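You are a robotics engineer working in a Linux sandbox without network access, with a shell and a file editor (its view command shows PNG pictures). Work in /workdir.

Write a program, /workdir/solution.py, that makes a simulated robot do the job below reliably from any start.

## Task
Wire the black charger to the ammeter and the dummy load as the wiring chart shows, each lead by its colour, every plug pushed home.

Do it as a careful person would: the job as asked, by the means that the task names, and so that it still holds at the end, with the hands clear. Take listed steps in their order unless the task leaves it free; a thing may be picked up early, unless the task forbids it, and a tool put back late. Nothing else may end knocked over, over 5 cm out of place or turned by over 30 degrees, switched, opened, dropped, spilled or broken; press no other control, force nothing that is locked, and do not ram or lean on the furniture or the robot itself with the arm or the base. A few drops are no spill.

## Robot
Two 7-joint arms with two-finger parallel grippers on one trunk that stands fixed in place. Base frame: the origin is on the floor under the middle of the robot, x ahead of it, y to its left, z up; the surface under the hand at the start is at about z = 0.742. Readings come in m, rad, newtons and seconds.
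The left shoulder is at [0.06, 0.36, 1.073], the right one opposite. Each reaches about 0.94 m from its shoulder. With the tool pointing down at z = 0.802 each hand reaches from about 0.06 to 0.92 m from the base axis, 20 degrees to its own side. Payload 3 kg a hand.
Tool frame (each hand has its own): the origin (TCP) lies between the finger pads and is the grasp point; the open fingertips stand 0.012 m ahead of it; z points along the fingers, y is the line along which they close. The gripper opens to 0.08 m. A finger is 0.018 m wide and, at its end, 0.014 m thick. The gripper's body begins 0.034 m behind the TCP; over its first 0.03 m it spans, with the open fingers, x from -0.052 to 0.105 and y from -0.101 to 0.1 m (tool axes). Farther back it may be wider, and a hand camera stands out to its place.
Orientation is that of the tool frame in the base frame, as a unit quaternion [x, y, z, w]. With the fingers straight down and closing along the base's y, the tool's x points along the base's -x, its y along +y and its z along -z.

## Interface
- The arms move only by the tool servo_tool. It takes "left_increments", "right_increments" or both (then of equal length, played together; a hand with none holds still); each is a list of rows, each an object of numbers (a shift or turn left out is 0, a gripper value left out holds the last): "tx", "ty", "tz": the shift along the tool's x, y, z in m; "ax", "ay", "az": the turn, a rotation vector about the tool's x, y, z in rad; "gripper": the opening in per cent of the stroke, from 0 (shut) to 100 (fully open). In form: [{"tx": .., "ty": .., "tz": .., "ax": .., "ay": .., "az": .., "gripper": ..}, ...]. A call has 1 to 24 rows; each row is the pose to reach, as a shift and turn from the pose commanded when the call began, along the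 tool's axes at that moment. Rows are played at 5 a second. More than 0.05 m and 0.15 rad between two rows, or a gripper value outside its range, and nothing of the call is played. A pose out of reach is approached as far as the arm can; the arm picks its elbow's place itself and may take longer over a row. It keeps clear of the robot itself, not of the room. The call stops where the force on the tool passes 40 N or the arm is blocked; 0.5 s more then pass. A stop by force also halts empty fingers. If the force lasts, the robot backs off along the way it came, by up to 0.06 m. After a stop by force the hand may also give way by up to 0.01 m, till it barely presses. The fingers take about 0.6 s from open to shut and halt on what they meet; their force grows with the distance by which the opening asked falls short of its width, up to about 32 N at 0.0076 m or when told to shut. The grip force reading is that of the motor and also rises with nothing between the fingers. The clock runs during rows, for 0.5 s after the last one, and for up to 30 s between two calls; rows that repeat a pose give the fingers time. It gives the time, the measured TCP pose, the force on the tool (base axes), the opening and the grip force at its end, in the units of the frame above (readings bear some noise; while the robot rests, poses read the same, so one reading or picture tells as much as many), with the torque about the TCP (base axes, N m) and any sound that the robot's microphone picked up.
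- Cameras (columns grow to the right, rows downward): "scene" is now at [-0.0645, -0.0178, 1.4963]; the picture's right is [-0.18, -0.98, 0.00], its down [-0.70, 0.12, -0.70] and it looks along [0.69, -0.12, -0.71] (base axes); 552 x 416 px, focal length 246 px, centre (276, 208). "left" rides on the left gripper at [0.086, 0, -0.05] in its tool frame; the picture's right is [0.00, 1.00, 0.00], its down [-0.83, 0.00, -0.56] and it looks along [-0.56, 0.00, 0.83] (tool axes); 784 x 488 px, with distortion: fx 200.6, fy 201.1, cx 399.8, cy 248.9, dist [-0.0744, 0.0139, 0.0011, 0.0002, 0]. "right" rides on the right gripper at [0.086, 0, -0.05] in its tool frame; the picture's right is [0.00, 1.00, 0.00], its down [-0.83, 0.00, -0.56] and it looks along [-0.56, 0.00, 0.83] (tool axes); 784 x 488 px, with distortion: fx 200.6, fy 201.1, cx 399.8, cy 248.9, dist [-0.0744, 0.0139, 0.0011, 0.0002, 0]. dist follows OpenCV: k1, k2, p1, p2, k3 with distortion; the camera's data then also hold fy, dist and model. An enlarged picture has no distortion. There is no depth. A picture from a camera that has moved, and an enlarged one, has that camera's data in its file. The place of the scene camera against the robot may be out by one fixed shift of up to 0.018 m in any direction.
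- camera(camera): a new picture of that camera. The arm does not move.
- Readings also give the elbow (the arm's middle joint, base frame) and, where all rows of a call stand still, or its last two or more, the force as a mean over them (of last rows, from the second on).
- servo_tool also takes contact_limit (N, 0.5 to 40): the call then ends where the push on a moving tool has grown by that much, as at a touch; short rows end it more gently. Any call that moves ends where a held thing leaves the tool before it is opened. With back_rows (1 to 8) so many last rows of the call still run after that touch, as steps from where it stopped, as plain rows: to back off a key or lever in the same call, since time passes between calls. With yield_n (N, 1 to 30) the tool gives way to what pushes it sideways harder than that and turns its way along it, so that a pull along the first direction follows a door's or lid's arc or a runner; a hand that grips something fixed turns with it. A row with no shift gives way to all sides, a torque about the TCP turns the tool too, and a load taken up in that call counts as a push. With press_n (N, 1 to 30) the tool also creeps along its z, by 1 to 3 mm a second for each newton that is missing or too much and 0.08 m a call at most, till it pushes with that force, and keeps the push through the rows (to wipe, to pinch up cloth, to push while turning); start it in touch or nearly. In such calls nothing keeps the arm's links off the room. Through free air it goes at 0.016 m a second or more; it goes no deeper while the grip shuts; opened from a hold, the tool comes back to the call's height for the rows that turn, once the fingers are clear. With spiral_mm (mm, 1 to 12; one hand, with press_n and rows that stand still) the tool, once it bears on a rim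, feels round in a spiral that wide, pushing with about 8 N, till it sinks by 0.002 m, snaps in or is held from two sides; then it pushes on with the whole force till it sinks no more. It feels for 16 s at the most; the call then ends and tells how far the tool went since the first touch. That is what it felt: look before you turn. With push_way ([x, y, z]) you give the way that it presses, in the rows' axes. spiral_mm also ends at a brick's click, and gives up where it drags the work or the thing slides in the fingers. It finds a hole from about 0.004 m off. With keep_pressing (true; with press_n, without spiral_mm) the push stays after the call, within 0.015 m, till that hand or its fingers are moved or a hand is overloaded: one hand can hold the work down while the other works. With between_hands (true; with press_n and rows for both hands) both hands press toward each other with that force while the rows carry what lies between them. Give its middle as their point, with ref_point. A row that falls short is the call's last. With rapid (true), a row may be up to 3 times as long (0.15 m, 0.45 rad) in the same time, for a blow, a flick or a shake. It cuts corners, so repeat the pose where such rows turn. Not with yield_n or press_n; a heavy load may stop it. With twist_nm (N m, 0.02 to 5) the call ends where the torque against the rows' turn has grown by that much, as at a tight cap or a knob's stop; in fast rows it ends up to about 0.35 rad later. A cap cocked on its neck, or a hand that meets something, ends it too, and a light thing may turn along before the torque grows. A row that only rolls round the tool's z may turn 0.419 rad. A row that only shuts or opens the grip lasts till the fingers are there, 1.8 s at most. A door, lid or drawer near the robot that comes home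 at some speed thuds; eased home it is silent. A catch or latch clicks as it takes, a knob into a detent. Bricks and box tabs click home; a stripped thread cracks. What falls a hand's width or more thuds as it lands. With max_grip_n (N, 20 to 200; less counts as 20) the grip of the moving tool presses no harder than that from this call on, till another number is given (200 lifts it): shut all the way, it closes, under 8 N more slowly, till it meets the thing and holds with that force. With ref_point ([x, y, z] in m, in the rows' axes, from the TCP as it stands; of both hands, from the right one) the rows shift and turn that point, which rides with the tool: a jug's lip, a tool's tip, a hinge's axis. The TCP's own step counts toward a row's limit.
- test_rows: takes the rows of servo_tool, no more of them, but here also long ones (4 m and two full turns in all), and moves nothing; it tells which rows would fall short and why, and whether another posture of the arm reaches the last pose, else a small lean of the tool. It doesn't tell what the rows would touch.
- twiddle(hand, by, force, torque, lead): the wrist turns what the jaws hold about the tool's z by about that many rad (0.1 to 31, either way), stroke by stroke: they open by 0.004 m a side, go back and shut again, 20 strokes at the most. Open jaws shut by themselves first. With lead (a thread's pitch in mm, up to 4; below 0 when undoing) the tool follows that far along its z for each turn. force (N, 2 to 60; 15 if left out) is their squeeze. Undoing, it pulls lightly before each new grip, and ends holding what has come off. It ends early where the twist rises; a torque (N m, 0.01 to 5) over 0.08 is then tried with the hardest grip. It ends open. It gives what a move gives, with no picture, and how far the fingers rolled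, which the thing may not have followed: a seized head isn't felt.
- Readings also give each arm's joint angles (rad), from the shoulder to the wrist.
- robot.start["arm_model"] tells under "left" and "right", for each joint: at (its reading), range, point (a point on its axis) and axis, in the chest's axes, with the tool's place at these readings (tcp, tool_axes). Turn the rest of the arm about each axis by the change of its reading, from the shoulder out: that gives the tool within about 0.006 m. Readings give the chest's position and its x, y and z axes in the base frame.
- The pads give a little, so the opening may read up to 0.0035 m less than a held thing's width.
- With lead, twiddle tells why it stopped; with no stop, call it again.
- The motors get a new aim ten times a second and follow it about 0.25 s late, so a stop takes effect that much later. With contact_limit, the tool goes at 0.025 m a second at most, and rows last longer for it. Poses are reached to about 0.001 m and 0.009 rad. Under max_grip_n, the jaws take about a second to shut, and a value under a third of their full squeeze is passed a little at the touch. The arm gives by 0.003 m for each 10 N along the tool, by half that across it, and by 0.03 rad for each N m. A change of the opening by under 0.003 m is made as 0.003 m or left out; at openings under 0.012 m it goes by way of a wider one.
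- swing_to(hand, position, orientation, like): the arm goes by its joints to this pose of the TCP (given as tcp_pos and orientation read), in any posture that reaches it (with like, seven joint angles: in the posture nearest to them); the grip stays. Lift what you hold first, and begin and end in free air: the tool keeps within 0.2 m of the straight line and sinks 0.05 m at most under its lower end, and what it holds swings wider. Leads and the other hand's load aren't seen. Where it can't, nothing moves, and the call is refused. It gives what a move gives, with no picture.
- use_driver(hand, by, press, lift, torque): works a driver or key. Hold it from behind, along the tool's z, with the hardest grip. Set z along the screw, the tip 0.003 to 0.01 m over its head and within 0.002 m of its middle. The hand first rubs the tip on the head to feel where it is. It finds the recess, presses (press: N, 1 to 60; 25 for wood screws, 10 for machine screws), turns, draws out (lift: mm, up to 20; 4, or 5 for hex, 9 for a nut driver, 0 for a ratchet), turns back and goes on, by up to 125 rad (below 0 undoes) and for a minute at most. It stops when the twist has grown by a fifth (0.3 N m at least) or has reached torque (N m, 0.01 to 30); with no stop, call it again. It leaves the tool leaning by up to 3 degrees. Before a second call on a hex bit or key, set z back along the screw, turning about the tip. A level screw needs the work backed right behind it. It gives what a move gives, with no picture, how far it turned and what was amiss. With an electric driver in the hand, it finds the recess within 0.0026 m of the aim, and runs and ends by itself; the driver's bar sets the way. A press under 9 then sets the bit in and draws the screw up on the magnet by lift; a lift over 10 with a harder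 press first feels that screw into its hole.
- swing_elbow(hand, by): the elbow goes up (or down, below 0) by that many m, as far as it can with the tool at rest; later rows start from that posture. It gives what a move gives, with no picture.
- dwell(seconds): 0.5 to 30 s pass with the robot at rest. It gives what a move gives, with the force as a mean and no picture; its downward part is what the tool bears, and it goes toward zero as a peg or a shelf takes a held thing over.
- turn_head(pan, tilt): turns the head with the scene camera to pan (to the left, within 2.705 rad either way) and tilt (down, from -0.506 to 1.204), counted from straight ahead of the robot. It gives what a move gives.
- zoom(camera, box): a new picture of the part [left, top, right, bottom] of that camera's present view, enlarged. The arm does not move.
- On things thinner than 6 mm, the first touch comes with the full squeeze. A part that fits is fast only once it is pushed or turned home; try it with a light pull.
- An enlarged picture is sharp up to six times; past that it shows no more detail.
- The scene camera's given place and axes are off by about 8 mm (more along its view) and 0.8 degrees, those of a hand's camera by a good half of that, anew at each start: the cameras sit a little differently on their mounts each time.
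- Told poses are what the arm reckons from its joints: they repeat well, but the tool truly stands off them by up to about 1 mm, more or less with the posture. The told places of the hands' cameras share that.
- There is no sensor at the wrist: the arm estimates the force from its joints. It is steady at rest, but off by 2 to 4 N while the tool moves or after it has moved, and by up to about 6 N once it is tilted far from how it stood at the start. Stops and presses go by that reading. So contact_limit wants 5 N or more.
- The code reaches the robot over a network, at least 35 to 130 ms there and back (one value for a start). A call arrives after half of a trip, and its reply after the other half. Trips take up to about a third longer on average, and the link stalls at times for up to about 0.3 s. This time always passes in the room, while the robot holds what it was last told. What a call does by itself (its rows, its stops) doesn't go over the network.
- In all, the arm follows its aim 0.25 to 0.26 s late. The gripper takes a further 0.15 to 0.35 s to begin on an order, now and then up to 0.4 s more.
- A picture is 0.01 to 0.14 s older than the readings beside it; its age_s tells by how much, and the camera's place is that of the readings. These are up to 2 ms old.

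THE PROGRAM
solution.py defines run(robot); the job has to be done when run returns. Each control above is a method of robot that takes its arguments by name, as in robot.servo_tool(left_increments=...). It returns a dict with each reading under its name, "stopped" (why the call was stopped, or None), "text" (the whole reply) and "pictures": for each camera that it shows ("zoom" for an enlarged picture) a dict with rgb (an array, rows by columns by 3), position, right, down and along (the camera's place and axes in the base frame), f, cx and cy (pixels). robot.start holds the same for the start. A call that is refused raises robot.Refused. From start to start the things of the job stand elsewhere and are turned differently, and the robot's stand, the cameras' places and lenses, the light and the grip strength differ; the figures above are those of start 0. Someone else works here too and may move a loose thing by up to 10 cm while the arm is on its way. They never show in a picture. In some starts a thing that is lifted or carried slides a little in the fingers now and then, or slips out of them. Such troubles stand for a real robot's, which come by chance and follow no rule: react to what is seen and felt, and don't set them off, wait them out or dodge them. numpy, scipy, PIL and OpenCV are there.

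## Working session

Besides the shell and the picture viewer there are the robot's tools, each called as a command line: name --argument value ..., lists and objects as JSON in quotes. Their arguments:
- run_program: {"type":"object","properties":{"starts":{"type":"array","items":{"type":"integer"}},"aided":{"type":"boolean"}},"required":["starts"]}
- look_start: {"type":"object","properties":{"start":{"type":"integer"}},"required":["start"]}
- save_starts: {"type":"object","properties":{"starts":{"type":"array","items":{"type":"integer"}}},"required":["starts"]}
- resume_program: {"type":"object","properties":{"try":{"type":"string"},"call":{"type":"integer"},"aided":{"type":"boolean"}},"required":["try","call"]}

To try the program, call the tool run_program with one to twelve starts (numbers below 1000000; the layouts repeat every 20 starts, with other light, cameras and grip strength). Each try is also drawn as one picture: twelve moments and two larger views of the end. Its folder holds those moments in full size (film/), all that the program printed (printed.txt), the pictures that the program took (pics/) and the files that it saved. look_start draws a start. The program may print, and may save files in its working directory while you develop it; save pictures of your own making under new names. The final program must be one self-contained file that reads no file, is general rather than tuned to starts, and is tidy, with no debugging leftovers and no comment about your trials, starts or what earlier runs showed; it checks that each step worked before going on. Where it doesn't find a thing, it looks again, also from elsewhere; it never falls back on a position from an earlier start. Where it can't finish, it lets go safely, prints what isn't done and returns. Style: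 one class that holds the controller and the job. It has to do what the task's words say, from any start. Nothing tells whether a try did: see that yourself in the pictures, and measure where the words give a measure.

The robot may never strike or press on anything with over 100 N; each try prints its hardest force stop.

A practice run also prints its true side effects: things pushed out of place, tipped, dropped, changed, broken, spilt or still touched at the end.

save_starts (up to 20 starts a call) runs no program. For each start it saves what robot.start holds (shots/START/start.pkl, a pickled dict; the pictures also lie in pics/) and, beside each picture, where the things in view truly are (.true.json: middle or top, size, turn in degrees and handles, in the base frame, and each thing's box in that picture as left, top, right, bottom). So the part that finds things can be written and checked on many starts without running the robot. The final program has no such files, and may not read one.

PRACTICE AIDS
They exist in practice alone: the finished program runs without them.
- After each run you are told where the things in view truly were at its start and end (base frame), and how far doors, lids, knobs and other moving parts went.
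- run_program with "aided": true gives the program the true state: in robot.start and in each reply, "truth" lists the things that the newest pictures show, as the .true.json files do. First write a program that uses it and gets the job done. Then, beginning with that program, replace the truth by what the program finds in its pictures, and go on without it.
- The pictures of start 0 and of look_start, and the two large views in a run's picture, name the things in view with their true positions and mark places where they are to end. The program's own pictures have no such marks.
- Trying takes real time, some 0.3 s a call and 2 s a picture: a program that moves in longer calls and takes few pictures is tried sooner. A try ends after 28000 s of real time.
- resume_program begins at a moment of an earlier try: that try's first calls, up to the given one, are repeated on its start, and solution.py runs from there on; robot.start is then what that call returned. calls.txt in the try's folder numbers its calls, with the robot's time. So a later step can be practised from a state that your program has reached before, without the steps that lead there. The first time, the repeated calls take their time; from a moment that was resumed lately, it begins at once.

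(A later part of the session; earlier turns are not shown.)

```bash
cd /workdir/dev; cat p_vision.py
```

```text
    # ------------------------------------------------------------------ pictures

    def view_of(self, hand, picture):
        """A hand camera's picture with the pose that the arm tells for it."""
        axes = np.stack([picture[k] for k in ("right", "down", "along")], 1)
        return Rec(hand=hand, rgb=np.asarray(picture["rgb"], np.float32),
                   told_at=np.array(picture["position"], float), told_axes=Rotation.from_matrix(axes).as_matrix(),
                   focal=np.array([picture["f"], picture.get("fy", picture["f"])]),
                   centre=np.array([picture["cx"], picture["cy"]]),
                   dist=np.array(picture.get("dist", np.zeros(5)), float), opening=self.opening(hand))

    def eye(self, view, mount=None):
        """Place and axes of the camera, corrected by the measured error of its mount."""
        mount = self.mount[view.hand] if mount is None else mount
        return (view.told_at + view.told_axes @ mount[:3],
                view.told_axes @ Rotation.from_rotvec(mount[3:]).as_matrix())

    def project(self, view, points, mount=None):
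        at, axes = self.eye(view, mount)
        q = (np.asarray(points, float) - at) @ axes
        depth = np.maximum(q[..., 2], 0.25 * np.hypot(q[..., 0], q[..., 1]) + 1e-6)
        x, y = q[..., 0] / depth, q[..., 1] / depth
        k1, k2, p1, p2, k3 = view.dist
        r2 = x * x + y * y
        gain = 1 + r2 * (k1 + r2 * (k2 + r2 * k3))
        u = x * gain + 2 * p1 * x * y + p2 * (r2 + 2 * x * x)
        v = y * gain + p1 * (r2 + 2 * y * y) + 2 * p2 * x * y
        return np.stack([u, v], -1) * view.focal + view.centre - 0.5

    def point_at_height(self, view, pixel, z):
        at, axes = self.eye(view)
        flat = (np.asarray(pixel, float) + 0.5 - view.centre) / view.focal
        x, y = cv2.undistortPointsIter(flat.reshape(1, 1, 2), np.eye(3), view.dist, None, None, (3, 50, 1e-9))[0, 0]
        ray = axes @ [x, y, 1.0]
        return at + ray * (z - at[2]) / min(ray[2], -1e-3)

    def tool_in(self, view):
        """The tool's pose at the moment of a picture."""
        axes = view.told_axes @ self.nominal_axes[view.hand].T
        return view.told_at - axes @ self.nominal_at[view.hand], axes

    def standing_things(self, view):
        """Mask of the pixels that the cases and the seated plugs cover."""
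        solids = []
        for device, place in self.places.items():
            width, depth, height = DEVICES[device].size
            corners = np.stack(np.meshgrid([0, depth], np.linspace(-width / 2, width / 2, 4), [0, height]), -1).reshape(-1, 3)
            solids.append(np.append(place[:2], TABLE) + corners @ self.plug_axes(place[3]).T)
        for plug in (self.seated_plug(*key) for key in self.seated):
            solids.append(plug.at + (np.vstack(self.plug_solids()[:2]) * [1, 1.2, 1.2]) @ self.plug_axes(plug.yaw).T)
        return self.silhouettes(view, solids)

    def silhouettes(self, view, solids):
        mask = np.zeros(view.rgb.shape[:2], np.uint8)
        for solid in solids:
            cv2.fillConvexPoly(mask, cv2.convexHull(np.round(self.project(view, solid)).astype(np.int32)), 1)
        return mask

    def own_parts(self, view):
        """Mask of the pixels that the hand's own fingers and body cover."""
        at, axes = self.tool_in(view)
        half = view.opening / 2
        parts = [[(x, y, -0.034) for x in (-0.02, 0.02) for y in np.linspace(-0.1, 0.1, 9)]
                 + [(0.03, y, -0.09) for y in (-0.1, 0, 0.1)]]
        for side in (-1, 1):
            parts.append([(x, side * (half + y), z) for x in (-0.011, 0.011) for y in (-0.001, 0.016) for z in (0.013, -0.012)])
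            parts.append([(x, side * (half + y), z) for x in (-0.012, 0.012)
                          for y, z in ((0.004, -0.01), (0.017, -0.005), (0.004, -0.036), (0.03, -0.036))])
        return self.silhouettes(view, [at + np.array(part) @ axes.T for part in parts])

    def sample(self, view, points):
        """The colours in which a grid of points appears, and which of the points are in sight."""
        pixels = self.project(view, points).astype(np.float32)
        rgb = cv2.remap(view.rgb, pixels, None, cv2.INTER_LINEAR, borderMode=cv2.BORDER_REPLICATE)
        hidden = cv2.remap(self.own_parts(view), pixels, None, cv2.INTER_NEAREST, borderValue=1)
        return rgb, hidden == 0

    def tint(self, view, rgb, colour):
        """How strongly each pixel has a lead's colour, from 0 to 1."""
        r, g, b = np.moveaxis(rgb * self.white[view.hand], -1, 0)
        total = r + g + b + 25
        if colour == "red":
            strength = (r - np.maximum(g, b) - 0.8 * np.abs(g - b)) / total / 0.32
        elif colour == "yellow":
            strength = (np.minimum(r, 1.15 * g) - b - 2 * np.maximum(r - 1.4 * g, 0) - 2 * np.maximum(g - r, 0)) / total / 0.32
        else:
            strength = (g - np.maximum(r, b)) / total / 0.2
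        return np.clip(strength, 0, 1)

    def balance_white(self, view):
        """Takes the grey mat under the hand as neutral."""
        at, _ = self.eye(view)
        grid = np.stack(np.meshgrid(np.linspace(0.38, 0.58, 60), at[1] + np.linspace(-0.15, 0.15, 60), TABLE), -1)[:, :, 0]
        rgb, seen = self.sample(view, grid)
        mat = np.median(rgb[seen], axis=0)
        self.white[view.hand] = np.clip(mat.mean() / mat, 0.8, 1.25).astype(np.float32)
        self.mat_light[view.hand] = float(mat.mean())

    # ------------------------------------------------------------------ devices

    @staticmethod
    def heading(yaw):
        return np.array([np.cos(yaw), np.sin(yaw), 0.0])

    def socket(self, device, colour, place=None):
        """Middle of a socket's mouth; a device's place is x, y, z of its panel's middle and its yaw."""
        place = self.places[device] if place is None else place
        return place[:3] + DEVICES[device].sockets[colour] * self.heading(place[3] + np.pi / 2)

    def ring_blobs(self, view, colour):
        """Points at socket height where a patch of about a ring's size and colour shows."""
        mask = (self.tint(view, cv2.GaussianBlur(view.rgb, (0, 0), 0.6), colour) > 0.4) & (self.own_parts(view) == 0)
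        _, _, stats, centres = cv2.connectedComponentsWithStats(mask.astype(np.uint8))
        points = []
        for (_, _, width, _, area), centre in zip(stats[1:], centres[1:]):
            point = self.point_at_height(view, centre, TABLE + SOCKET_HEIGHT)
            across = np.linalg.norm(self.point_at_height(view, centre + [width, 0], point[2]) - point)
            if area >= 4 and 0.008 < across < 0.026 and 0.4 < point[0] < 1.0 and abs(point[1]) < 0.65:
                points.append(point)
        return points

    def find_ring(self, view, near, yaw, reach):
        """The best concentric pattern on a panel near a point: its middle and how clean it is (0 to 1)."""
        step = 0.0002 if reach < 0.006 else 0.0003
        side = self.heading(yaw + np.pi / 2)
        edge = int(0.0098 / step)
        ticks = np.arange(-int(reach / step) - edge, int(reach / step) + edge + 1) * step
        rgb, seen = self.sample(view, near + ticks[None, :, None] * side + ticks[:, None, None] * UP)
        rgb = np.sqrt(rgb)
        radius = np.hypot(*np.mgrid[-edge:edge + 1, -edge:edge + 1]) * step

        def sums(image, kernel):
            return cv2.filter2D(image, -1, kernel.astype(np.float32))[edge:-edge, edge:-edge]

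        disc = radius < 0.0098
        mean_part = (sums(rgb, disc) ** 2).sum(-1) / disc.sum()
        spread = sums((rgb ** 2).sum(-1), disc) - mean_part
        bounds = (0, 0.0021, 0.0031, RING_RADIUS, 0.0098)
        zones = [(radius >= a) & (radius < b) for a, b in zip(bounds, bounds[1:])]
        explained = sum((sums(rgb, zone) ** 2).sum(-1) / zone.sum() for zone in zones) - mean_part
        score = explained / (spread + 0.01 * disc.sum())
        score[sums((~seen).astype(np.float32), radius < RING_RADIUS) > 0.5] = 0
        row, col = np.unravel_index(score.argmax(), score.shape)
        if min(row, col) == 0 or max(row, col) == len(score) - 1:
            return near, 0.0

        def peak(a, b, c):
            return 0.5 * (a - c) / min(a - 2 * b + c, -1e-9)

        middle = (len(score) - 1) / 2
        across = col - middle + peak(*score[row, col - 1:col + 2])
        up = row - middle + peak(*score[row - 1:row + 2, col])
        return near + step * (across * side + up * UP), float(score[row, col])

    def panel_marks(self, view, place, margin=0):
        """The white lettering and the screws of the charger's panel, seen square on, with a margin in cells."""
        across, up = (np.arange(-low - margin, high + margin + 1) * MARK_CELL for low, high in ((120, 120), (54, 72)))
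        rgb, seen = self.sample(view, place[:3] + across[None, :, None] * self.heading(place[3] + np.pi / 2) + up[:, None, None] * UP)
        light = cv2.GaussianBlur(np.sqrt(rgb.min(-1)), (0, 0), 1.0)
        return np.clip(cv2.morphologyEx(light, cv2.MORPH_TOPHAT, np.ones((11, 11))) - 0.5, 0, 3) * seen

    def track_panel(self, view, place):
        """The place, near a given one, at which the charger's panel shows as it did at first, and how well it does."""
        for margin, turns in ((80, np.arange(-24, 25, 3)), (12, np.arange(-3, 3.1, 1)), (4, np.arange(-0.9, 1, 0.3))):
            matches = []
            for turn in rad(turns):
                marks = self.panel_marks(view, place + [0, 0, 0, turn], margin)
                matches.append((*cv2.minMaxLoc(cv2.matchTemplate(marks, self.first_marks, cv2.TM_CCOEFF_NORMED))[1::2], turn))
            score, cell, turn = max(matches)
            across, up = (np.array(cell) - margin) * MARK_CELL
            pixel = self.project(view, place[:3] + across * self.heading(place[3] + turn + np.pi / 2) + up * UP)
            place = np.append(self.point_at_height(view, pixel, place[2]), place[3] + turn)
        return place, score

    def spot_charger(self, view, place):
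        """The charger's rough place, sought ever farther from where it last stood, or None."""
        for dx, dy in product((0, -0.05, 0.05), (0, -0.07, 0.07)) if self.first_marks is not None else ():
            found, score = self.track_panel(view, place + [dx, dy, 0, 0])
            if score > 0.5:
                return found
        return self.spot_device(view, "charger")

    def spot_device(self, view, device):
        """A device's place from the pattern of its coloured rings, or None."""
        sockets = DEVICES[device].sockets
        first, second = [c for c in sockets if c != "black"]
        best, best_score = None, 0.4
        for a in self.ring_blobs(view, first):
            for b in self.ring_blobs(view, second):
                yaw = np.arctan2(b[0] - a[0], a[1] - b[1])
                if abs(np.linalg.norm(a - b) - (sockets[first] - sockets[second])) > 0.007 or abs(yaw) > rad(45):
                    continue
                middle = (a + b) / 2 - (sockets[first] + sockets[second]) / 2 * self.heading(yaw + np.pi / 2)
                place = np.append(middle, yaw)
                score = min(self.find_ring(view, self.socket(device, c, place), yaw, 0.005)[1] for c in (first, second))
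                if score > best_score:
                    best, best_score = place, score
        return best

    # ------------------------------------------------------------------ plugs

    @staticmethod
    def plug_solids():
        """Corner points of a plug's body, tail and pin, with x along the pin."""
        def section(x, half, flat):
            return [(x, s * a, t * b) for s in (-1, 1) for t in (-1, 1) for a, b in ((half, flat), (flat, half))]

        body = (section(0, FLAT, FLAT) + section(-CHAMFER, PLUG_HALF, FLAT)
                + section(CHAMFER - BODY, PLUG_HALF, FLAT) + section(-BODY, FLAT, FLAT))
        tail = section(-BODY, 0.004, 0.0017) + section(-BODY - TAIL, 0.0026, 0.0011)
        pin = section(0, 0.002, 0.0008) + section(PIN, 0.002, 0.0008)
        return np.array(body), np.array(tail), np.array(pin)

    def outline_distance(self, view, solid, pixels):
        """How many pixels outside the outline of a convex solid each pixel lies (negative inside)."""
        corners = self.project(view, solid)
        hull = corners[cv2.convexHull(corners.astype(np.float32), returnPoints=False)[:, 0]]
        edges = np.roll(hull, -1, 0) - hull
        normals = np.stack([edges[:, 1], -edges[:, 0]], 1) / (np.linalg.norm(edges, axis=1, keepdims=True) + 1e-9)
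        return (pixels @ normals.T - (hull * normals).sum(1)).max(1)

    def fit_plug(self, view, colour, at, yaw):
        """Fits the outline of a lying plug to a picture, leaving out what other leads hide. The plug that it
        gives has a doubt: the share of it that doesn't match."""
        solids = self.plug_solids()
        start, spread = np.array([*at[:2], yaw]), np.array([0.005, 0.005, 0.3])
        free = self.own_parts(view) == 0
        plug = Rec(colour=colour, at=np.array([*at[:2], TABLE + PLUG_HALF]), yaw=yaw, doubt=1.0, sure=False)
        ground = self.ground_light(view, plug)
        scale = view.focal[0] / max((at - self.eye(view)[0]) @ self.eye(view)[1][:, 2], 0.02)
        z = np.zeros(3)

        def outside(z, solid, pixels):
            x = start + z * spread
            return self.outline_distance(view, [x[0], x[1], TABLE + PLUG_HALF] + solid @ self.plug_axes(x[2]).T, pixels)

        for blur in (0.0015, 0.0005):
            corners = self.project(view, plug.at + np.vstack(solids) @ self.plug_axes(plug.yaw).T)
            low = np.maximum(corners.min(0) - 0.01 * scale, 0).astype(int)
            high = np.minimum(corners.max(0) + 0.01 * scale, np.array(free.shape[::-1]) - 1).astype(int)
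            if (high - low).min() < 6:
                return plug
            soft = max(blur * scale, 0.6)
            layers = self.own_and_other(view, view.rgb[low[1]:high[1], low[0]:high[0]], colour, ground)
            stride = max(1, int(0.0008 * scale))
            pixels = np.stack(np.meshgrid(np.arange(low[0], high[0], stride), np.arange(low[1], high[1], stride)), -1).reshape(-1, 2)
            stub = solids[1] * [1, 1.5, 1.5] - [TAIL + 0.002, 0, 0]
            body, tail, pin, cable = (outside(z, solid, pixels) / scale for solid in (*solids, stub))
            near = np.minimum(body, tail)
            keep = (near < 0.0015 + 3 * blur) & ((np.minimum(pin, cable) > 0) | (near < 0)) & free[pixels[:, 1], pixels[:, 0]]
            if (near[keep] < 0).sum() < max(0.4 * (near < 0).sum(), 12):
                return plug
            pixels = pixels[keep]
            shown, other = (cv2.GaussianBlur(layer, (0, 0), max(soft - 0.5, 0.3))[::stride, ::stride].reshape(-1)[keep]
                            for layer in layers)
            weight = np.clip(1 - 2 * other, 0, 1)

            def cover(z):
                return 0.5 - 0.5 * np.tanh(np.minimum(outside(z, solids[0], pixels), outside(z, solids[1], pixels)) / soft * 0.8)

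            def residual(z):
< truncated lines 262-355 >
...break
                points.append(points[-1] + 0.02 * self.heading(yaw))
            return points[1:]

        return max((trace(plug.yaw + rad(turn)) for turn in ((180, 145, 215, 0, 35, -35) if plug.doubt > 0.25 else (180,))), key=len)

    def edge_crossing(self, colour):
        """A point at which a cable lies just inside the bench's front edge, and its yaw there; or None."""
        edge = np.array([self.panel_line()[0] - APRON, self.bench.corner[1], TABLE + 0.002])
        row = int((edge[0] + 0.015 - self.bench.corner[0]) * 1000)
        shown = cv2.blur(self.bench.cover[colour][row:row + 3], (5, 3))[1]
        start = edge + [0.015, shown.argmax() / 1000, 0]
        yaw, clear = self.follow_cable(self.best_view(start), colour, start, 0.0)
        return (start + 0.012 * self.heading(yaw), yaw) if min(shown.max(), clear) > 0.5 else None

    def runs_under_charger(self, colour):
        """Whether a loose lead meets the charger's front edge between its feet. Black wouldn't show there."""
        if colour == "black" or len(self.free_sockets(colour)) < 2:
            return False
        place = self.places["charger"]
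        edge = np.append(place[:2], TABLE + 0.002)
        grid = edge + np.mgrid[-0.004:-0.0005:0.001, -0.06:0.06:0.001, 0:1][..., 0].transpose(1, 2, 0) @ self.plug_axes(place[3]).T
        view = self.best_view(edge)
        rgb, seen = self.sample(view, grid)
        shows = ((self.tint(view, rgb, colour) > 0.3) & seen).any(0)
        return np.trim_zeros(~shows).size - (~shows).sum() >= 3

    def find_handle(self):
        """The middle and yaw of the nut spinner's handle, which is black between two yellow ends, or None."""
        thick = cv2.erode((self.bench.shown["yellow"] > 0.3).astype(np.uint8), cv2.getStructuringElement(cv2.MORPH_ELLIPSE, (11, 11)))
        view, ends = self.bench.views[0], []
        for col, row in cv2.connectedComponentsWithStats(thick)[3][1:]:
            pixel = self.project(view, self.bench.corner + np.array([row, col, 0]) * 0.001)
            ends.append(self.point_at_height(view, pixel, TABLE + HANDLE_RADIUS))
        for a, b in product(ends, ends):
            if a[0] < b[0] and 0.7 < np.linalg.norm(b - a) / HANDLE_LENGTH < 1:
                if self.sample(view, np.linspace(a, b, 11)[None, 3:8])[0].max() < 0.7 * self.mat_light[view.hand]:
                    return Rec(at=(a + b) / 2, yaw=np.arctan2(*(b - a)[1::-1]))
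        return None

    def runs_under_handle(self, colour, handle):
        """Whether a loose lead shows right up to the side of a handle that faces the work."""
        if handle is None or colour == "black" or len(self.free_sockets(colour)) < 2:
            return False
        along, aside = np.meshgrid(np.arange(-0.55, 0.55, 0.01) * HANDLE_LENGTH, -HANDLE_RADIUS - np.arange(0.004, 0.009, 0.001))
        grid = handle.at + np.stack([along, aside, 0 * along + 0.002 - HANDLE_RADIUS], -1) @ self.plug_axes(handle.yaw).T
        view = self.best_view(handle.at)
        rgb, seen = self.sample(view, grid)
        return ((self.tint(view, rgb, colour) > 0.3) & seen).sum(1).min() >= 2

    def best_view(self, point):
        """The sharpest of the top view's pictures that shows a point with its surroundings."""
        around = point + 0.05 * np.array([[(1, 0, 0), (0, 1, 0), (-1, 0, 0), (0, -1, 0)]])
        return next((view for view in self.bench.views[:0:-1] if self.sample(view, around)[1].all()), self.bench.views[0])

    def has_ends(self, view, plug):
        """How much more of the plug's colour shows at its tail than at its pin, from -1 to 1."""
        beyond, across = np.meshgrid(np.linspace(0.003, 0.008, 6), [-0.002, 0, 0.002])
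        spots = np.vstack([beyond + 0.002, -BODY - beyond])[..., None] * [1, 0, 0] + np.vstack([across] * 2)[..., None] * [0, 1, 0]
        rgb = self.sample(view, plug.at + spots @ self.plug_axes(plug.yaw).T)[0]
        shown = self.likeness(view, rgb, plug.colour, self.ground_light(view, plug))
        return float(shown[3:].mean() - shown[:3].mean())

    def surroundings(self, view, plug):
        along, across = np.meshgrid(np.linspace(-0.045, 0.02, 14), [-0.02, -0.016, -0.012, 0.012, 0.016, 0.02])
        points = plug.at + along[..., None] * self.heading(plug.yaw) + across[..., None] * self.heading(plug.yaw + np.pi / 2)
        return self.sample(view, points)[0] * self.white[view.hand]

    def ground_light(self, view, plug):
        return np.percentile(self.surroundings(view, plug).max(-1), 65)

    def on_bench(self, view, plug):
        """The share of a plug's surroundings that has the bench's pale, even colour."""
        rgb = self.surroundings(view, plug)
        pale = (np.ptp(rgb, axis=-1) < 0.25 * rgb.max(-1)) & (rgb.max(-1) > 0.45 * self.mat_light[view.hand])
        return float(pale.mean())

    def find_plugs(self, colour):
        """Whatever looks like a plug of a colour in the top view, the least doubtful first."""
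        own = self.bench.shown[colour]
        other = np.max([layer for c, layer in self.bench.shown.items() if c != colour], 0)
        shown = np.maximum(own, other * np.clip(2.5 * cv2.blur(own, (13, 13)), 0, 0.8))
        core = cv2.blur(shown, (9, 9))
        peaks = (core > 0.65) & (core >= cv2.dilate(core, np.ones((9, 9))))
        count, _, _, centres = cv2.connectedComponentsWithStats(cv2.dilate(peaks.astype(np.uint8), np.ones((3, 3))))
        found, tried = [], []
        for score, row, col, yaw in sorted((self.match_plug(shown, col, row) for col, row in centres[1:count]), reverse=True):
            centre = self.bench.corner + np.array([row, col, 0]) * 0.001
            if score < 0.35 or len(tried) == 8 or any(np.linalg.norm(centre - point) < 0.011 for point in tried):
                continue
            tried.append(centre)
            view = self.best_view(centre)
            plugs = [self.fit_plug(view, colour, centre + BODY / 2 * self.heading(a), a) for a in (yaw, yaw + np.pi)]
            for plug in plugs:
                plug.doubt += (0.15 * (1 - self.has_cable(view, plug)) + 0.15 * (1 - self.has_ends(view, plug))
                               + max(0.65 - self.on_bench(view, plug), 0))
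            found.append(min(plugs, key=lambda p: p.doubt))
        return sorted(found, key=lambda p: p.doubt)

    @staticmethod
    def match_plug(shown, col, row):
        """Best place and yaw of a plug's body near a cell of a top view in millimetres, with its score."""
        along, across = np.meshgrid(np.arange(-34, 35), np.arange(-23, 24), indexing="ij")
        a, b = along[10:-10, 8:-8], np.abs(across[10:-10, 8:-8])
        inside = (np.abs(a) <= 13) & (b <= 5)
        outside = ((b >= 11) & (np.abs(a) <= 18)) | ((np.abs(a) >= 20) & (b >= 5) & (b <= 8))
        kernel = (inside / inside.sum() - outside / outside.sum()).astype(np.float32)
        best = (-1.0, row, col, 0.0)
        for yaw in rad(np.arange(0, 180, 7.5)):
            c, s = np.cos(yaw), np.sin(yaw)
            turned = cv2.remap(shown, (col + s * along + c * across).astype(np.float32),
                               (row + c * along - s * across).astype(np.float32), cv2.INTER_LINEAR)
            _, score, _, (j, i) = cv2.minMaxLoc(cv2.matchTemplate(turned, kernel, cv2.TM_CCORR))
            best = max(best, (score, row + c * (i - 10) - s * (j - 8), col + s * (i - 10) + c * (j - 8), yaw))
        return best

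    def outline_edges(self, view, at, axes):
        """The edges that make up a plug's outline in a picture, as pairs of points in the plug's frame."""
        edges = []
        for solid, shortest in zip(self.plug_solids(), (0.002, 0.005, 0.005)):
            hull = solid[cv2.convexHull(self.project(view, at + solid @ axes.T).astype(np.float32), returnPoints=False)[:, 0]]
            for a, b in zip(hull, np.roll(hull, -1, 0)):
                length = np.linalg.norm(b - a)
                cuts = np.linspace(a, b, int(length / 0.007) + 2)
                edges += list(zip(cuts, cuts[1:])) if length > shortest else []
        return np.array(edges)

    def edge_steps(self, view, edges, reach):
        """The step of colour across each of some straight edges, given for many trial poses as pairs of points."""
        ends = self.project(view, edges)
        line = ends[..., 1, :] - ends[..., 0, :]
        normals = line[..., None, ::-1] * [1, -1] / (np.linalg.norm(line, axis=-1)[..., None, None] + 1e-6)
        pixels = np.linspace(ends[..., 0, :], ends[..., 1, :], 6, axis=-2)[..., 1:-1, :]
        image = cv2.GaussianBlur(np.sqrt(view.rgb), (0, 0), 0.6 * reach)
        one, other = (cv2.remap(image, (pixels + side * reach * normals).reshape(len(edges), -1, 2).astype(np.float32), None,
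                                cv2.INTER_LINEAR, borderMode=cv2.BORDER_REPLICATE) for side in (-1, 1))
        return np.linalg.norm((one - other).reshape(len(edges), -1, 4, 3).mean(2), axis=-1)

    def fit_edges(self, view, at, axes, edges, spread, tries=16000):
        """Shifts and turns a plug, within a spread along and about its own axes, till the given edges lie on
        steps of colour in a sharp picture. Gives its place, its axes and the mean strength of the steps."""
        middle = np.array([-BODY / 2, 0, 0])
        eye, eye_axes = self.eye(view)
        lengths = np.linalg.norm(np.diff(self.project(view, at + edges @ axes.T), axis=1)[:, 0], axis=1)
        scale = view.focal[0] / ((at + axes @ middle - eye) @ eye_axes[:, 2])
        best = np.zeros((1, 6))
        for share, stray, gap in ((1, 1, 0.0005), (0.25, 0.15, 0.0004), (0.2, 0.08, 0.0003), (0.12, 0.04, 0.0002),
                                  (0.1, 0.02, 0.00015)):
            count = int(share * tries)
            moves = best[self.random.integers(len(best), size=count)] + stray * self.random.uniform(-1, 1, (count, 6)) * spread
            turns = axes @ Rotation.from_rotvec(moves[:, 3:]).as_matrix()
            places = at + (middle + moves[:, :3]) @ axes.T
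            moved = places[:, None] + (edges - middle).reshape(-1, 3) @ turns.transpose(0, 2, 1)
            scores = np.sqrt(self.edge_steps(view, moved.reshape(count, -1, 2, 3), max(gap * scale, 1.2))) @ lengths / lengths.sum()
            order = np.argsort(-scores)
            best = moves[order[:max(count // 100, 5)]]
        return places[order[0]] - turns[order[0]] @ middle, turns[order[0]], float(scores[order[0]])

    def held_plug(self, tool, hold):
        """The shoulder's place and the axes of a plug in the hand."""
        level = tool[1] @ self.axes_of(np.array([0, 0, 0, 0, hold[2], 0])).T
        return tool[0] + level @ [hold[0], 0, hold[1]], level

    def read_hold(self, view, hold):
        """How a plug really lies in the hand, from a close picture of its back: the outline of its body gives
        its place, and the rims of its tail give its pitch. Also tells how clear the outline is."""
        def ring(x, corners):
            points = np.insert(np.array(corners, float), 0, x, axis=1)
            return np.stack([points[:-1], points[1:]], 1)

        a, b = PLUG_HALF + 0.0001, FLAT + 0.0001
        back = np.array([CHAMFER - BODY, 0, 0])
        outline = ring(back[0], [(a, b), (b, a), (0, a), (-b, a), (-a, b), (-a, 0),
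                                 (-a, -b), (-b, -a), (0, -a), (b, -a), (a, -b), (a, 0), (a, b)])
        roll = rad(np.interp(view.opening, (0.0121, 0.0156, 0.0168, 0.0175), (0, 19, 29, 45))) * (view.opening > ON_EDGES)
        arc = np.array([(np.cos(t), np.sin(t)) for t in rad(np.arange(0, 181, 30))])
        rims = np.vstack([ring(-BODY, 0.00445 * arc), ring(-BODY - TAIL, 0.00283 * arc)])
        tool = self.tool_in(view)
        expected = self.held_plug(tool, hold + [0.001, 0.001, 0])
        fits = [self.fit_edges(view, *expected, outline @ Rotation.from_euler("X", turn).as_matrix(),
                               [0.005, 0.003, 0.005, 0.04, 0, 0], tries=24000) for turn in {roll, -roll}]
        at, axes, score = max(fits, key=lambda fit: fit[2])
        pitches = rad(np.arange(-20, 20.1, 0.25))
        turns = axes @ Rotation.from_euler("Y", -pitches[:, None]).as_matrix()
        steps = self.edge_steps(view, at + axes @ back + np.einsum("nij,ekj->neki", turns, rims - back), 1.8)
        best = np.argmax(steps[:, :6].mean(1) * steps[:, 6:].mean(1))
        offset = turns[best].T @ (at + axes @ back - tool[0]) - back
        return np.array([offset[0], offset[2], hold[2] - pitches[best]]), score

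    def tail_shows(self, view, colour, hold):
        """Whether no other lead hangs across the back of a held plug."""
        at, axes = self.held_plug(self.tool_in(view), hold)
        grid = np.stack(np.meshgrid([-BODY, -BODY - TAIL / 2], np.linspace(-0.004, 0.004, 9), np.linspace(-0.003, 0.0045, 9)), -1)
        rgb = self.sample(view, at + grid.reshape(1, -1, 3) @ axes.T)[0]
        shown = {c: self.tint(view, rgb, c) > 0.3 for c in CHART if c != "black"}
        return shown.get(colour, ~np.any(list(shown.values()), 0)).mean() > 0.9

    def body_shows(self, view, plug):
        """The share of a plug's top that has its colour in a picture; what other leads hide counts half."""
        grid = np.stack(np.meshgrid(np.linspace(-0.026, -0.004, 12), np.linspace(-0.004, 0.004, 5), 0.005), -1)[:, :, 0]
        rgb = self.sample(view, plug.at + grid @ self.plug_axes(plug.yaw).T)[0]
        own, other = self.own_and_other(view, rgb, plug.colour, self.ground_light(view, plug))
        return float((own + other / 2).mean())

    def refine_plug(self, view, plug):
        """A lying plug's exact place in a close picture, or None if it isn't about where it was seen."""
        found = []
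        for at, yaw in ((plug.at, plug.yaw), (plug.at - BODY * self.heading(plug.yaw), plug.yaw + np.pi)):
            axes = self.plug_axes(yaw)
            at, axes, score = self.fit_edges(view, at, axes, self.outline_edges(view, at, axes), [0.008, 0.007, 0, 0, 0, 0.25])
            fit = Rec(colour=plug.colour, at=at, yaw=np.arctan2(axes[1, 0], axes[0, 0]))
            fit.score = score * (1 + 0.3 * self.has_ends(view, fit))
            if self.body_shows(view, fit) > 0.6:
                found.append(fit)
        return max(found, key=lambda fit: fit.score, default=None)

    @staticmethod
    def wrap(angle):
        return (angle + np.pi) % (2 * np.pi) - np.pi

    @staticmethod
    def box_distance(points, middle, yaw, half):
        """Distance of points from an upright box (negative inside)."""
        c, s = np.cos(yaw), np.sin(yaw)
        over = np.abs((points - middle) @ np.array([[c, -s, 0], [s, c, 0], [0, 0, 1]])) - half
        return np.linalg.norm(np.maximum(over, 0), axis=-1) + np.minimum(over.max(-1), 0)

    def case_distance(self, device, points):
        width, depth, height = DEVICES[device].size
        place = self.places[device]
        middle = np.append(place[:2], TABLE) + depth / 2 * self.heading(place[3])
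        return self.box_distance(points, middle, place[3], np.array([depth / 2, width / 2, height]))
```

```bash
cd /workdir/dev; sed -n 260,357p p_vision.py; python3 lv.py 038_start31 2 780 80 82 85 86
```

```text
            def residual(z):
                return np.append((cover(z) - shown) * weight * 30 / np.sqrt(len(shown)), 0.3 * z)

            z = least_squares(residual, z + 1e-3, jac=self.slope(residual), max_nfev=12).x
            plug.at[:2], plug.yaw = start[:2] + z[:2] * spread[:2], self.wrap(start[2] + z[2] * spread[2])
        covered = cover(z)
        plug.doubt = float((np.abs(covered - shown) @ weight + 0.4 * covered @ (1 - weight)) / (covered.sum() + 1e-6))
        return plug

    @staticmethod
    def slope(function, step=0.01):
        """Jacobian of a function by forward differences of a fixed size."""
        def jacobian(z):
            here = function(z)
            return np.stack([(function(z + step * e) - here) / step for e in np.eye(len(z))], 1)
        return jacobian

    def likeness(self, view, rgb, colour, ground):
        """Like tint, but black too, which is judged against the brightness of the ground around it."""
        if colour != "black":
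            return np.clip((self.tint(view, rgb, colour) - 0.15) / 0.7, 0, 1)
        light = (rgb * self.white[view.hand]).max(-1)
        coloured = np.max([self.tint(view, rgb, c) for c in CHART if c != "black"], 0)
        return (np.clip((0.62 - light / (ground + 1)) / 0.24, 0, 1) * np.clip(2 - 4 * coloured, 0, 1)).astype(np.float32)

    def own_and_other(self, view, rgb, colour, ground):
        """How far pixels have one lead's colour, and how far they have that of another lead instead."""
        shown = {c: self.likeness(view, rgb, c, ground) for c in CHART}
        own = shown.pop(colour)
        return own, np.maximum(np.max(list(shown.values()), 0) - own, 0)

    @staticmethod
    def plug_axes(yaw, pitch=0.0):
        return Rotation.from_euler("ZY", [yaw, -pitch]).as_matrix()

    def along(self, plug, back):
        """The point of a plug's axis that lies so far behind its shoulder."""
        return plug.at - np.multiply.outer(back, self.heading(plug.yaw))

    def middle(self, plug):
        return self.along(plug, BODY / 2)

    def top_view(self, views, middle, half):
        """The bench seen from straight above, a millimetre to a cell; later views take the place of earlier ones.
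        For each cell it holds the likeness to each lead's colour, and how far each lead, shadows apart, covers it."""
        xs, ys = (middle[k] + np.arange(-half[k], half[k], 0.001) for k in (0, 1))
        grid = np.stack(np.meshgrid(xs, ys, TABLE + 0.005, indexing="ij"), -1)[:, :, 0]
        rgb, seen = self.sample(views[0], grid)
        for view in views[1:]:
            sharper, within = self.sample(view, grid)
            rgb[within] = sharper[within]
        pixels = self.project(views[0], grid).astype(np.float32)
        seen &= cv2.remap(self.standing_things(views[0]), pixels, None, cv2.INTER_NEAREST) == 0
        light = cv2.GaussianBlur((rgb * self.white[views[0].hand]).max(-1), (0, 0), 1.5)
        ground = cv2.morphologyEx(light, cv2.MORPH_CLOSE, cv2.getStructuringElement(cv2.MORPH_ELLIPSE, (29, 29)))
        shown = {colour: self.likeness(views[0], rgb, colour, ground) * seen for colour in CHART}
        cover = {colour: np.minimum(2 * layer, 1) for colour, layer in shown.items()}
        cover["black"] = np.minimum(2 * cv2.blur(np.clip(5 * shown["black"] - 4, 0, 1), (3, 3)), 1)
        cover["unseen"] = np.where(seen & (ground > 0.35 * np.median(ground[seen])), 0, 0.5)
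        return Rec(views=views, corner=grid[0, 0], rgb=rgb, seen=seen, shown=shown, cover=cover)

    def clutter(self, points, but=()):
        """How far cables or other things cover some points of the bench, from 0 to 1, leaving out some layers."""
        cells = np.clip(np.round((points - self.bench.corner)[..., :2] * 1000).astype(int), 0, np.array(self.bench.seen.shape) - 1)
        layers = [layer[cells[..., 0], cells[..., 1]] for name, layer in self.bench.cover.items() if name not in but]
        return float(np.max(layers, 0).mean())

    def clutter_round(self, at, yaw, but=()):
        """How far the ground that a plug and the fingers need at a spot is covered."""
        return self.clutter(at + np.mgrid[-0.05:0.025:0.003, -0.03:0.031:0.003, 0:1].reshape(3, -1).T @ self.plug_axes(yaw).T, but)

    def follow_cable(self, view, colour, start, yaw):
        """The direction, near a yaw, in which a thin line of a colour leaves a point, and how clear it is (0 to 1)."""
        angles, lengths = np.meshgrid(yaw + rad(np.arange(-72, 73, 3)), np.linspace(0.006, 0.03, 13))
        along = np.stack([np.cos(angles), np.sin(angles), 0 * angles], -1)
        (left, _), (line, seen), (right, _) = (self.sample(view, start + lengths[..., None] * along + aside * np.cross(UP, along))
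                                               for aside in (-0.005, 0, 0.005))
        way = self.white[view.hand] * CABLE_TINT[colour]
        ridge = np.minimum((line - left) @ way, (line - right) @ way)
        strength = np.clip(ridge / (0.2 * np.median(left + right) / 2 + 3), 0, 1) * seen
        loose = cv2.dilate(strength, np.ones((1, 5))).mean(0)
        return angles[0, np.argmax(loose + strength.mean(0))], float(loose.max())

    def has_cable(self, view, plug):
        return self.follow_cable(view, plug.colour, self.along(plug, BODY + TAIL) - 0.003 * UP, plug.yaw + np.pi)[1]

    def trace_cable(self, plug):
        """Points of a plug's cable, every 2 cm from its tail on, as far as it shows clearly. Where the plug
        itself is unclear, the cable is sought all round it."""
        def trace(yaw):
            points = [self.middle(plug) + (BODY / 2 + TAIL) * self.heading(yaw) - 0.003 * UP]
            for _ in range(7):
                yaw, clear = self.follow_cable(self.best_view(points[-1]), plug.colour, points[-1], yaw)
                if clear < 0.5:
                    break
                points.append(points[-1] + 0.02 * self.heading(yaw))
            return points[1:]
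```

View /workdir/pics/s.png

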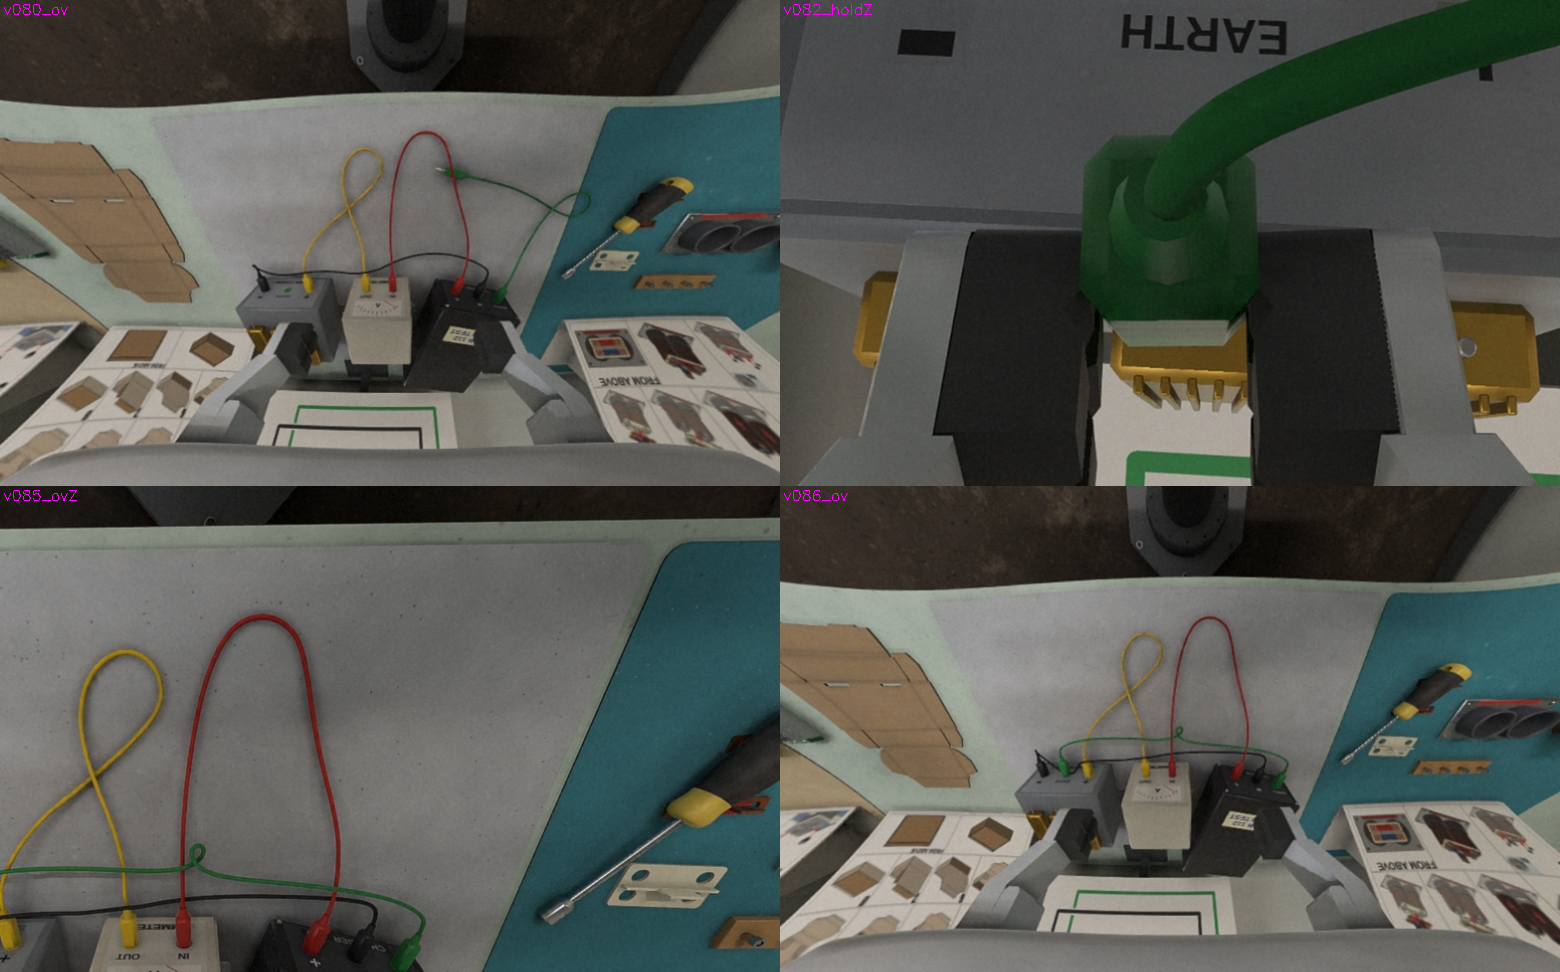

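```bash
cd /workdir; grep -l 'pop' runs/*/printed.txt | wc -l; grep -H 'pop' runs/*/printed.txt | cut -c1-220; ls runs | wc -l; grep -h -o 'heard: [^|@]*' runs/*/printed.txt | sort | uniq -c | sort -rn | head; grep -n 'zoom\|camera' runs/038_start31/calls.txt | tail -14 | cut -c1-150
```

```text
2
runs/018_start14/printed.txt:[ 274.1]    * heard: pop, thud | stops so far: 5, the hardest at 63 N | stopped in row 3 (left hand): the force on the tool passed its limit at 55 N (the readings are from after the 
runs/037_start37/printed.txt:[ 903.8]    * heard: pop | stopped in row 4 (left hand): the force on the tool changed by as much as was asked @lift_clear
89
    294 heard: snap 
    110 heard: snap
      1 heard: thud, thud 
      1 heard: thud
      1 heard: snap']
      1 heard: pop, thud 
      1 heard: pop 
280:280 619.5 s camera
284:284 629.7 s zoom
292:292 653.0 s zoom
293:293 653.6 s zoom
306:306 687.3 s zoom
307:307 687.8 s zoom
308:308 688.0 s zoom
309:309 688.1 s camera
312:312 694.8 s zoom
321:321 726.3 s zoom
343:343 768.2 s zoom
344:344 768.7 s zoom
345:345 768.9 s zoom
346:346 769.0 s camera
```

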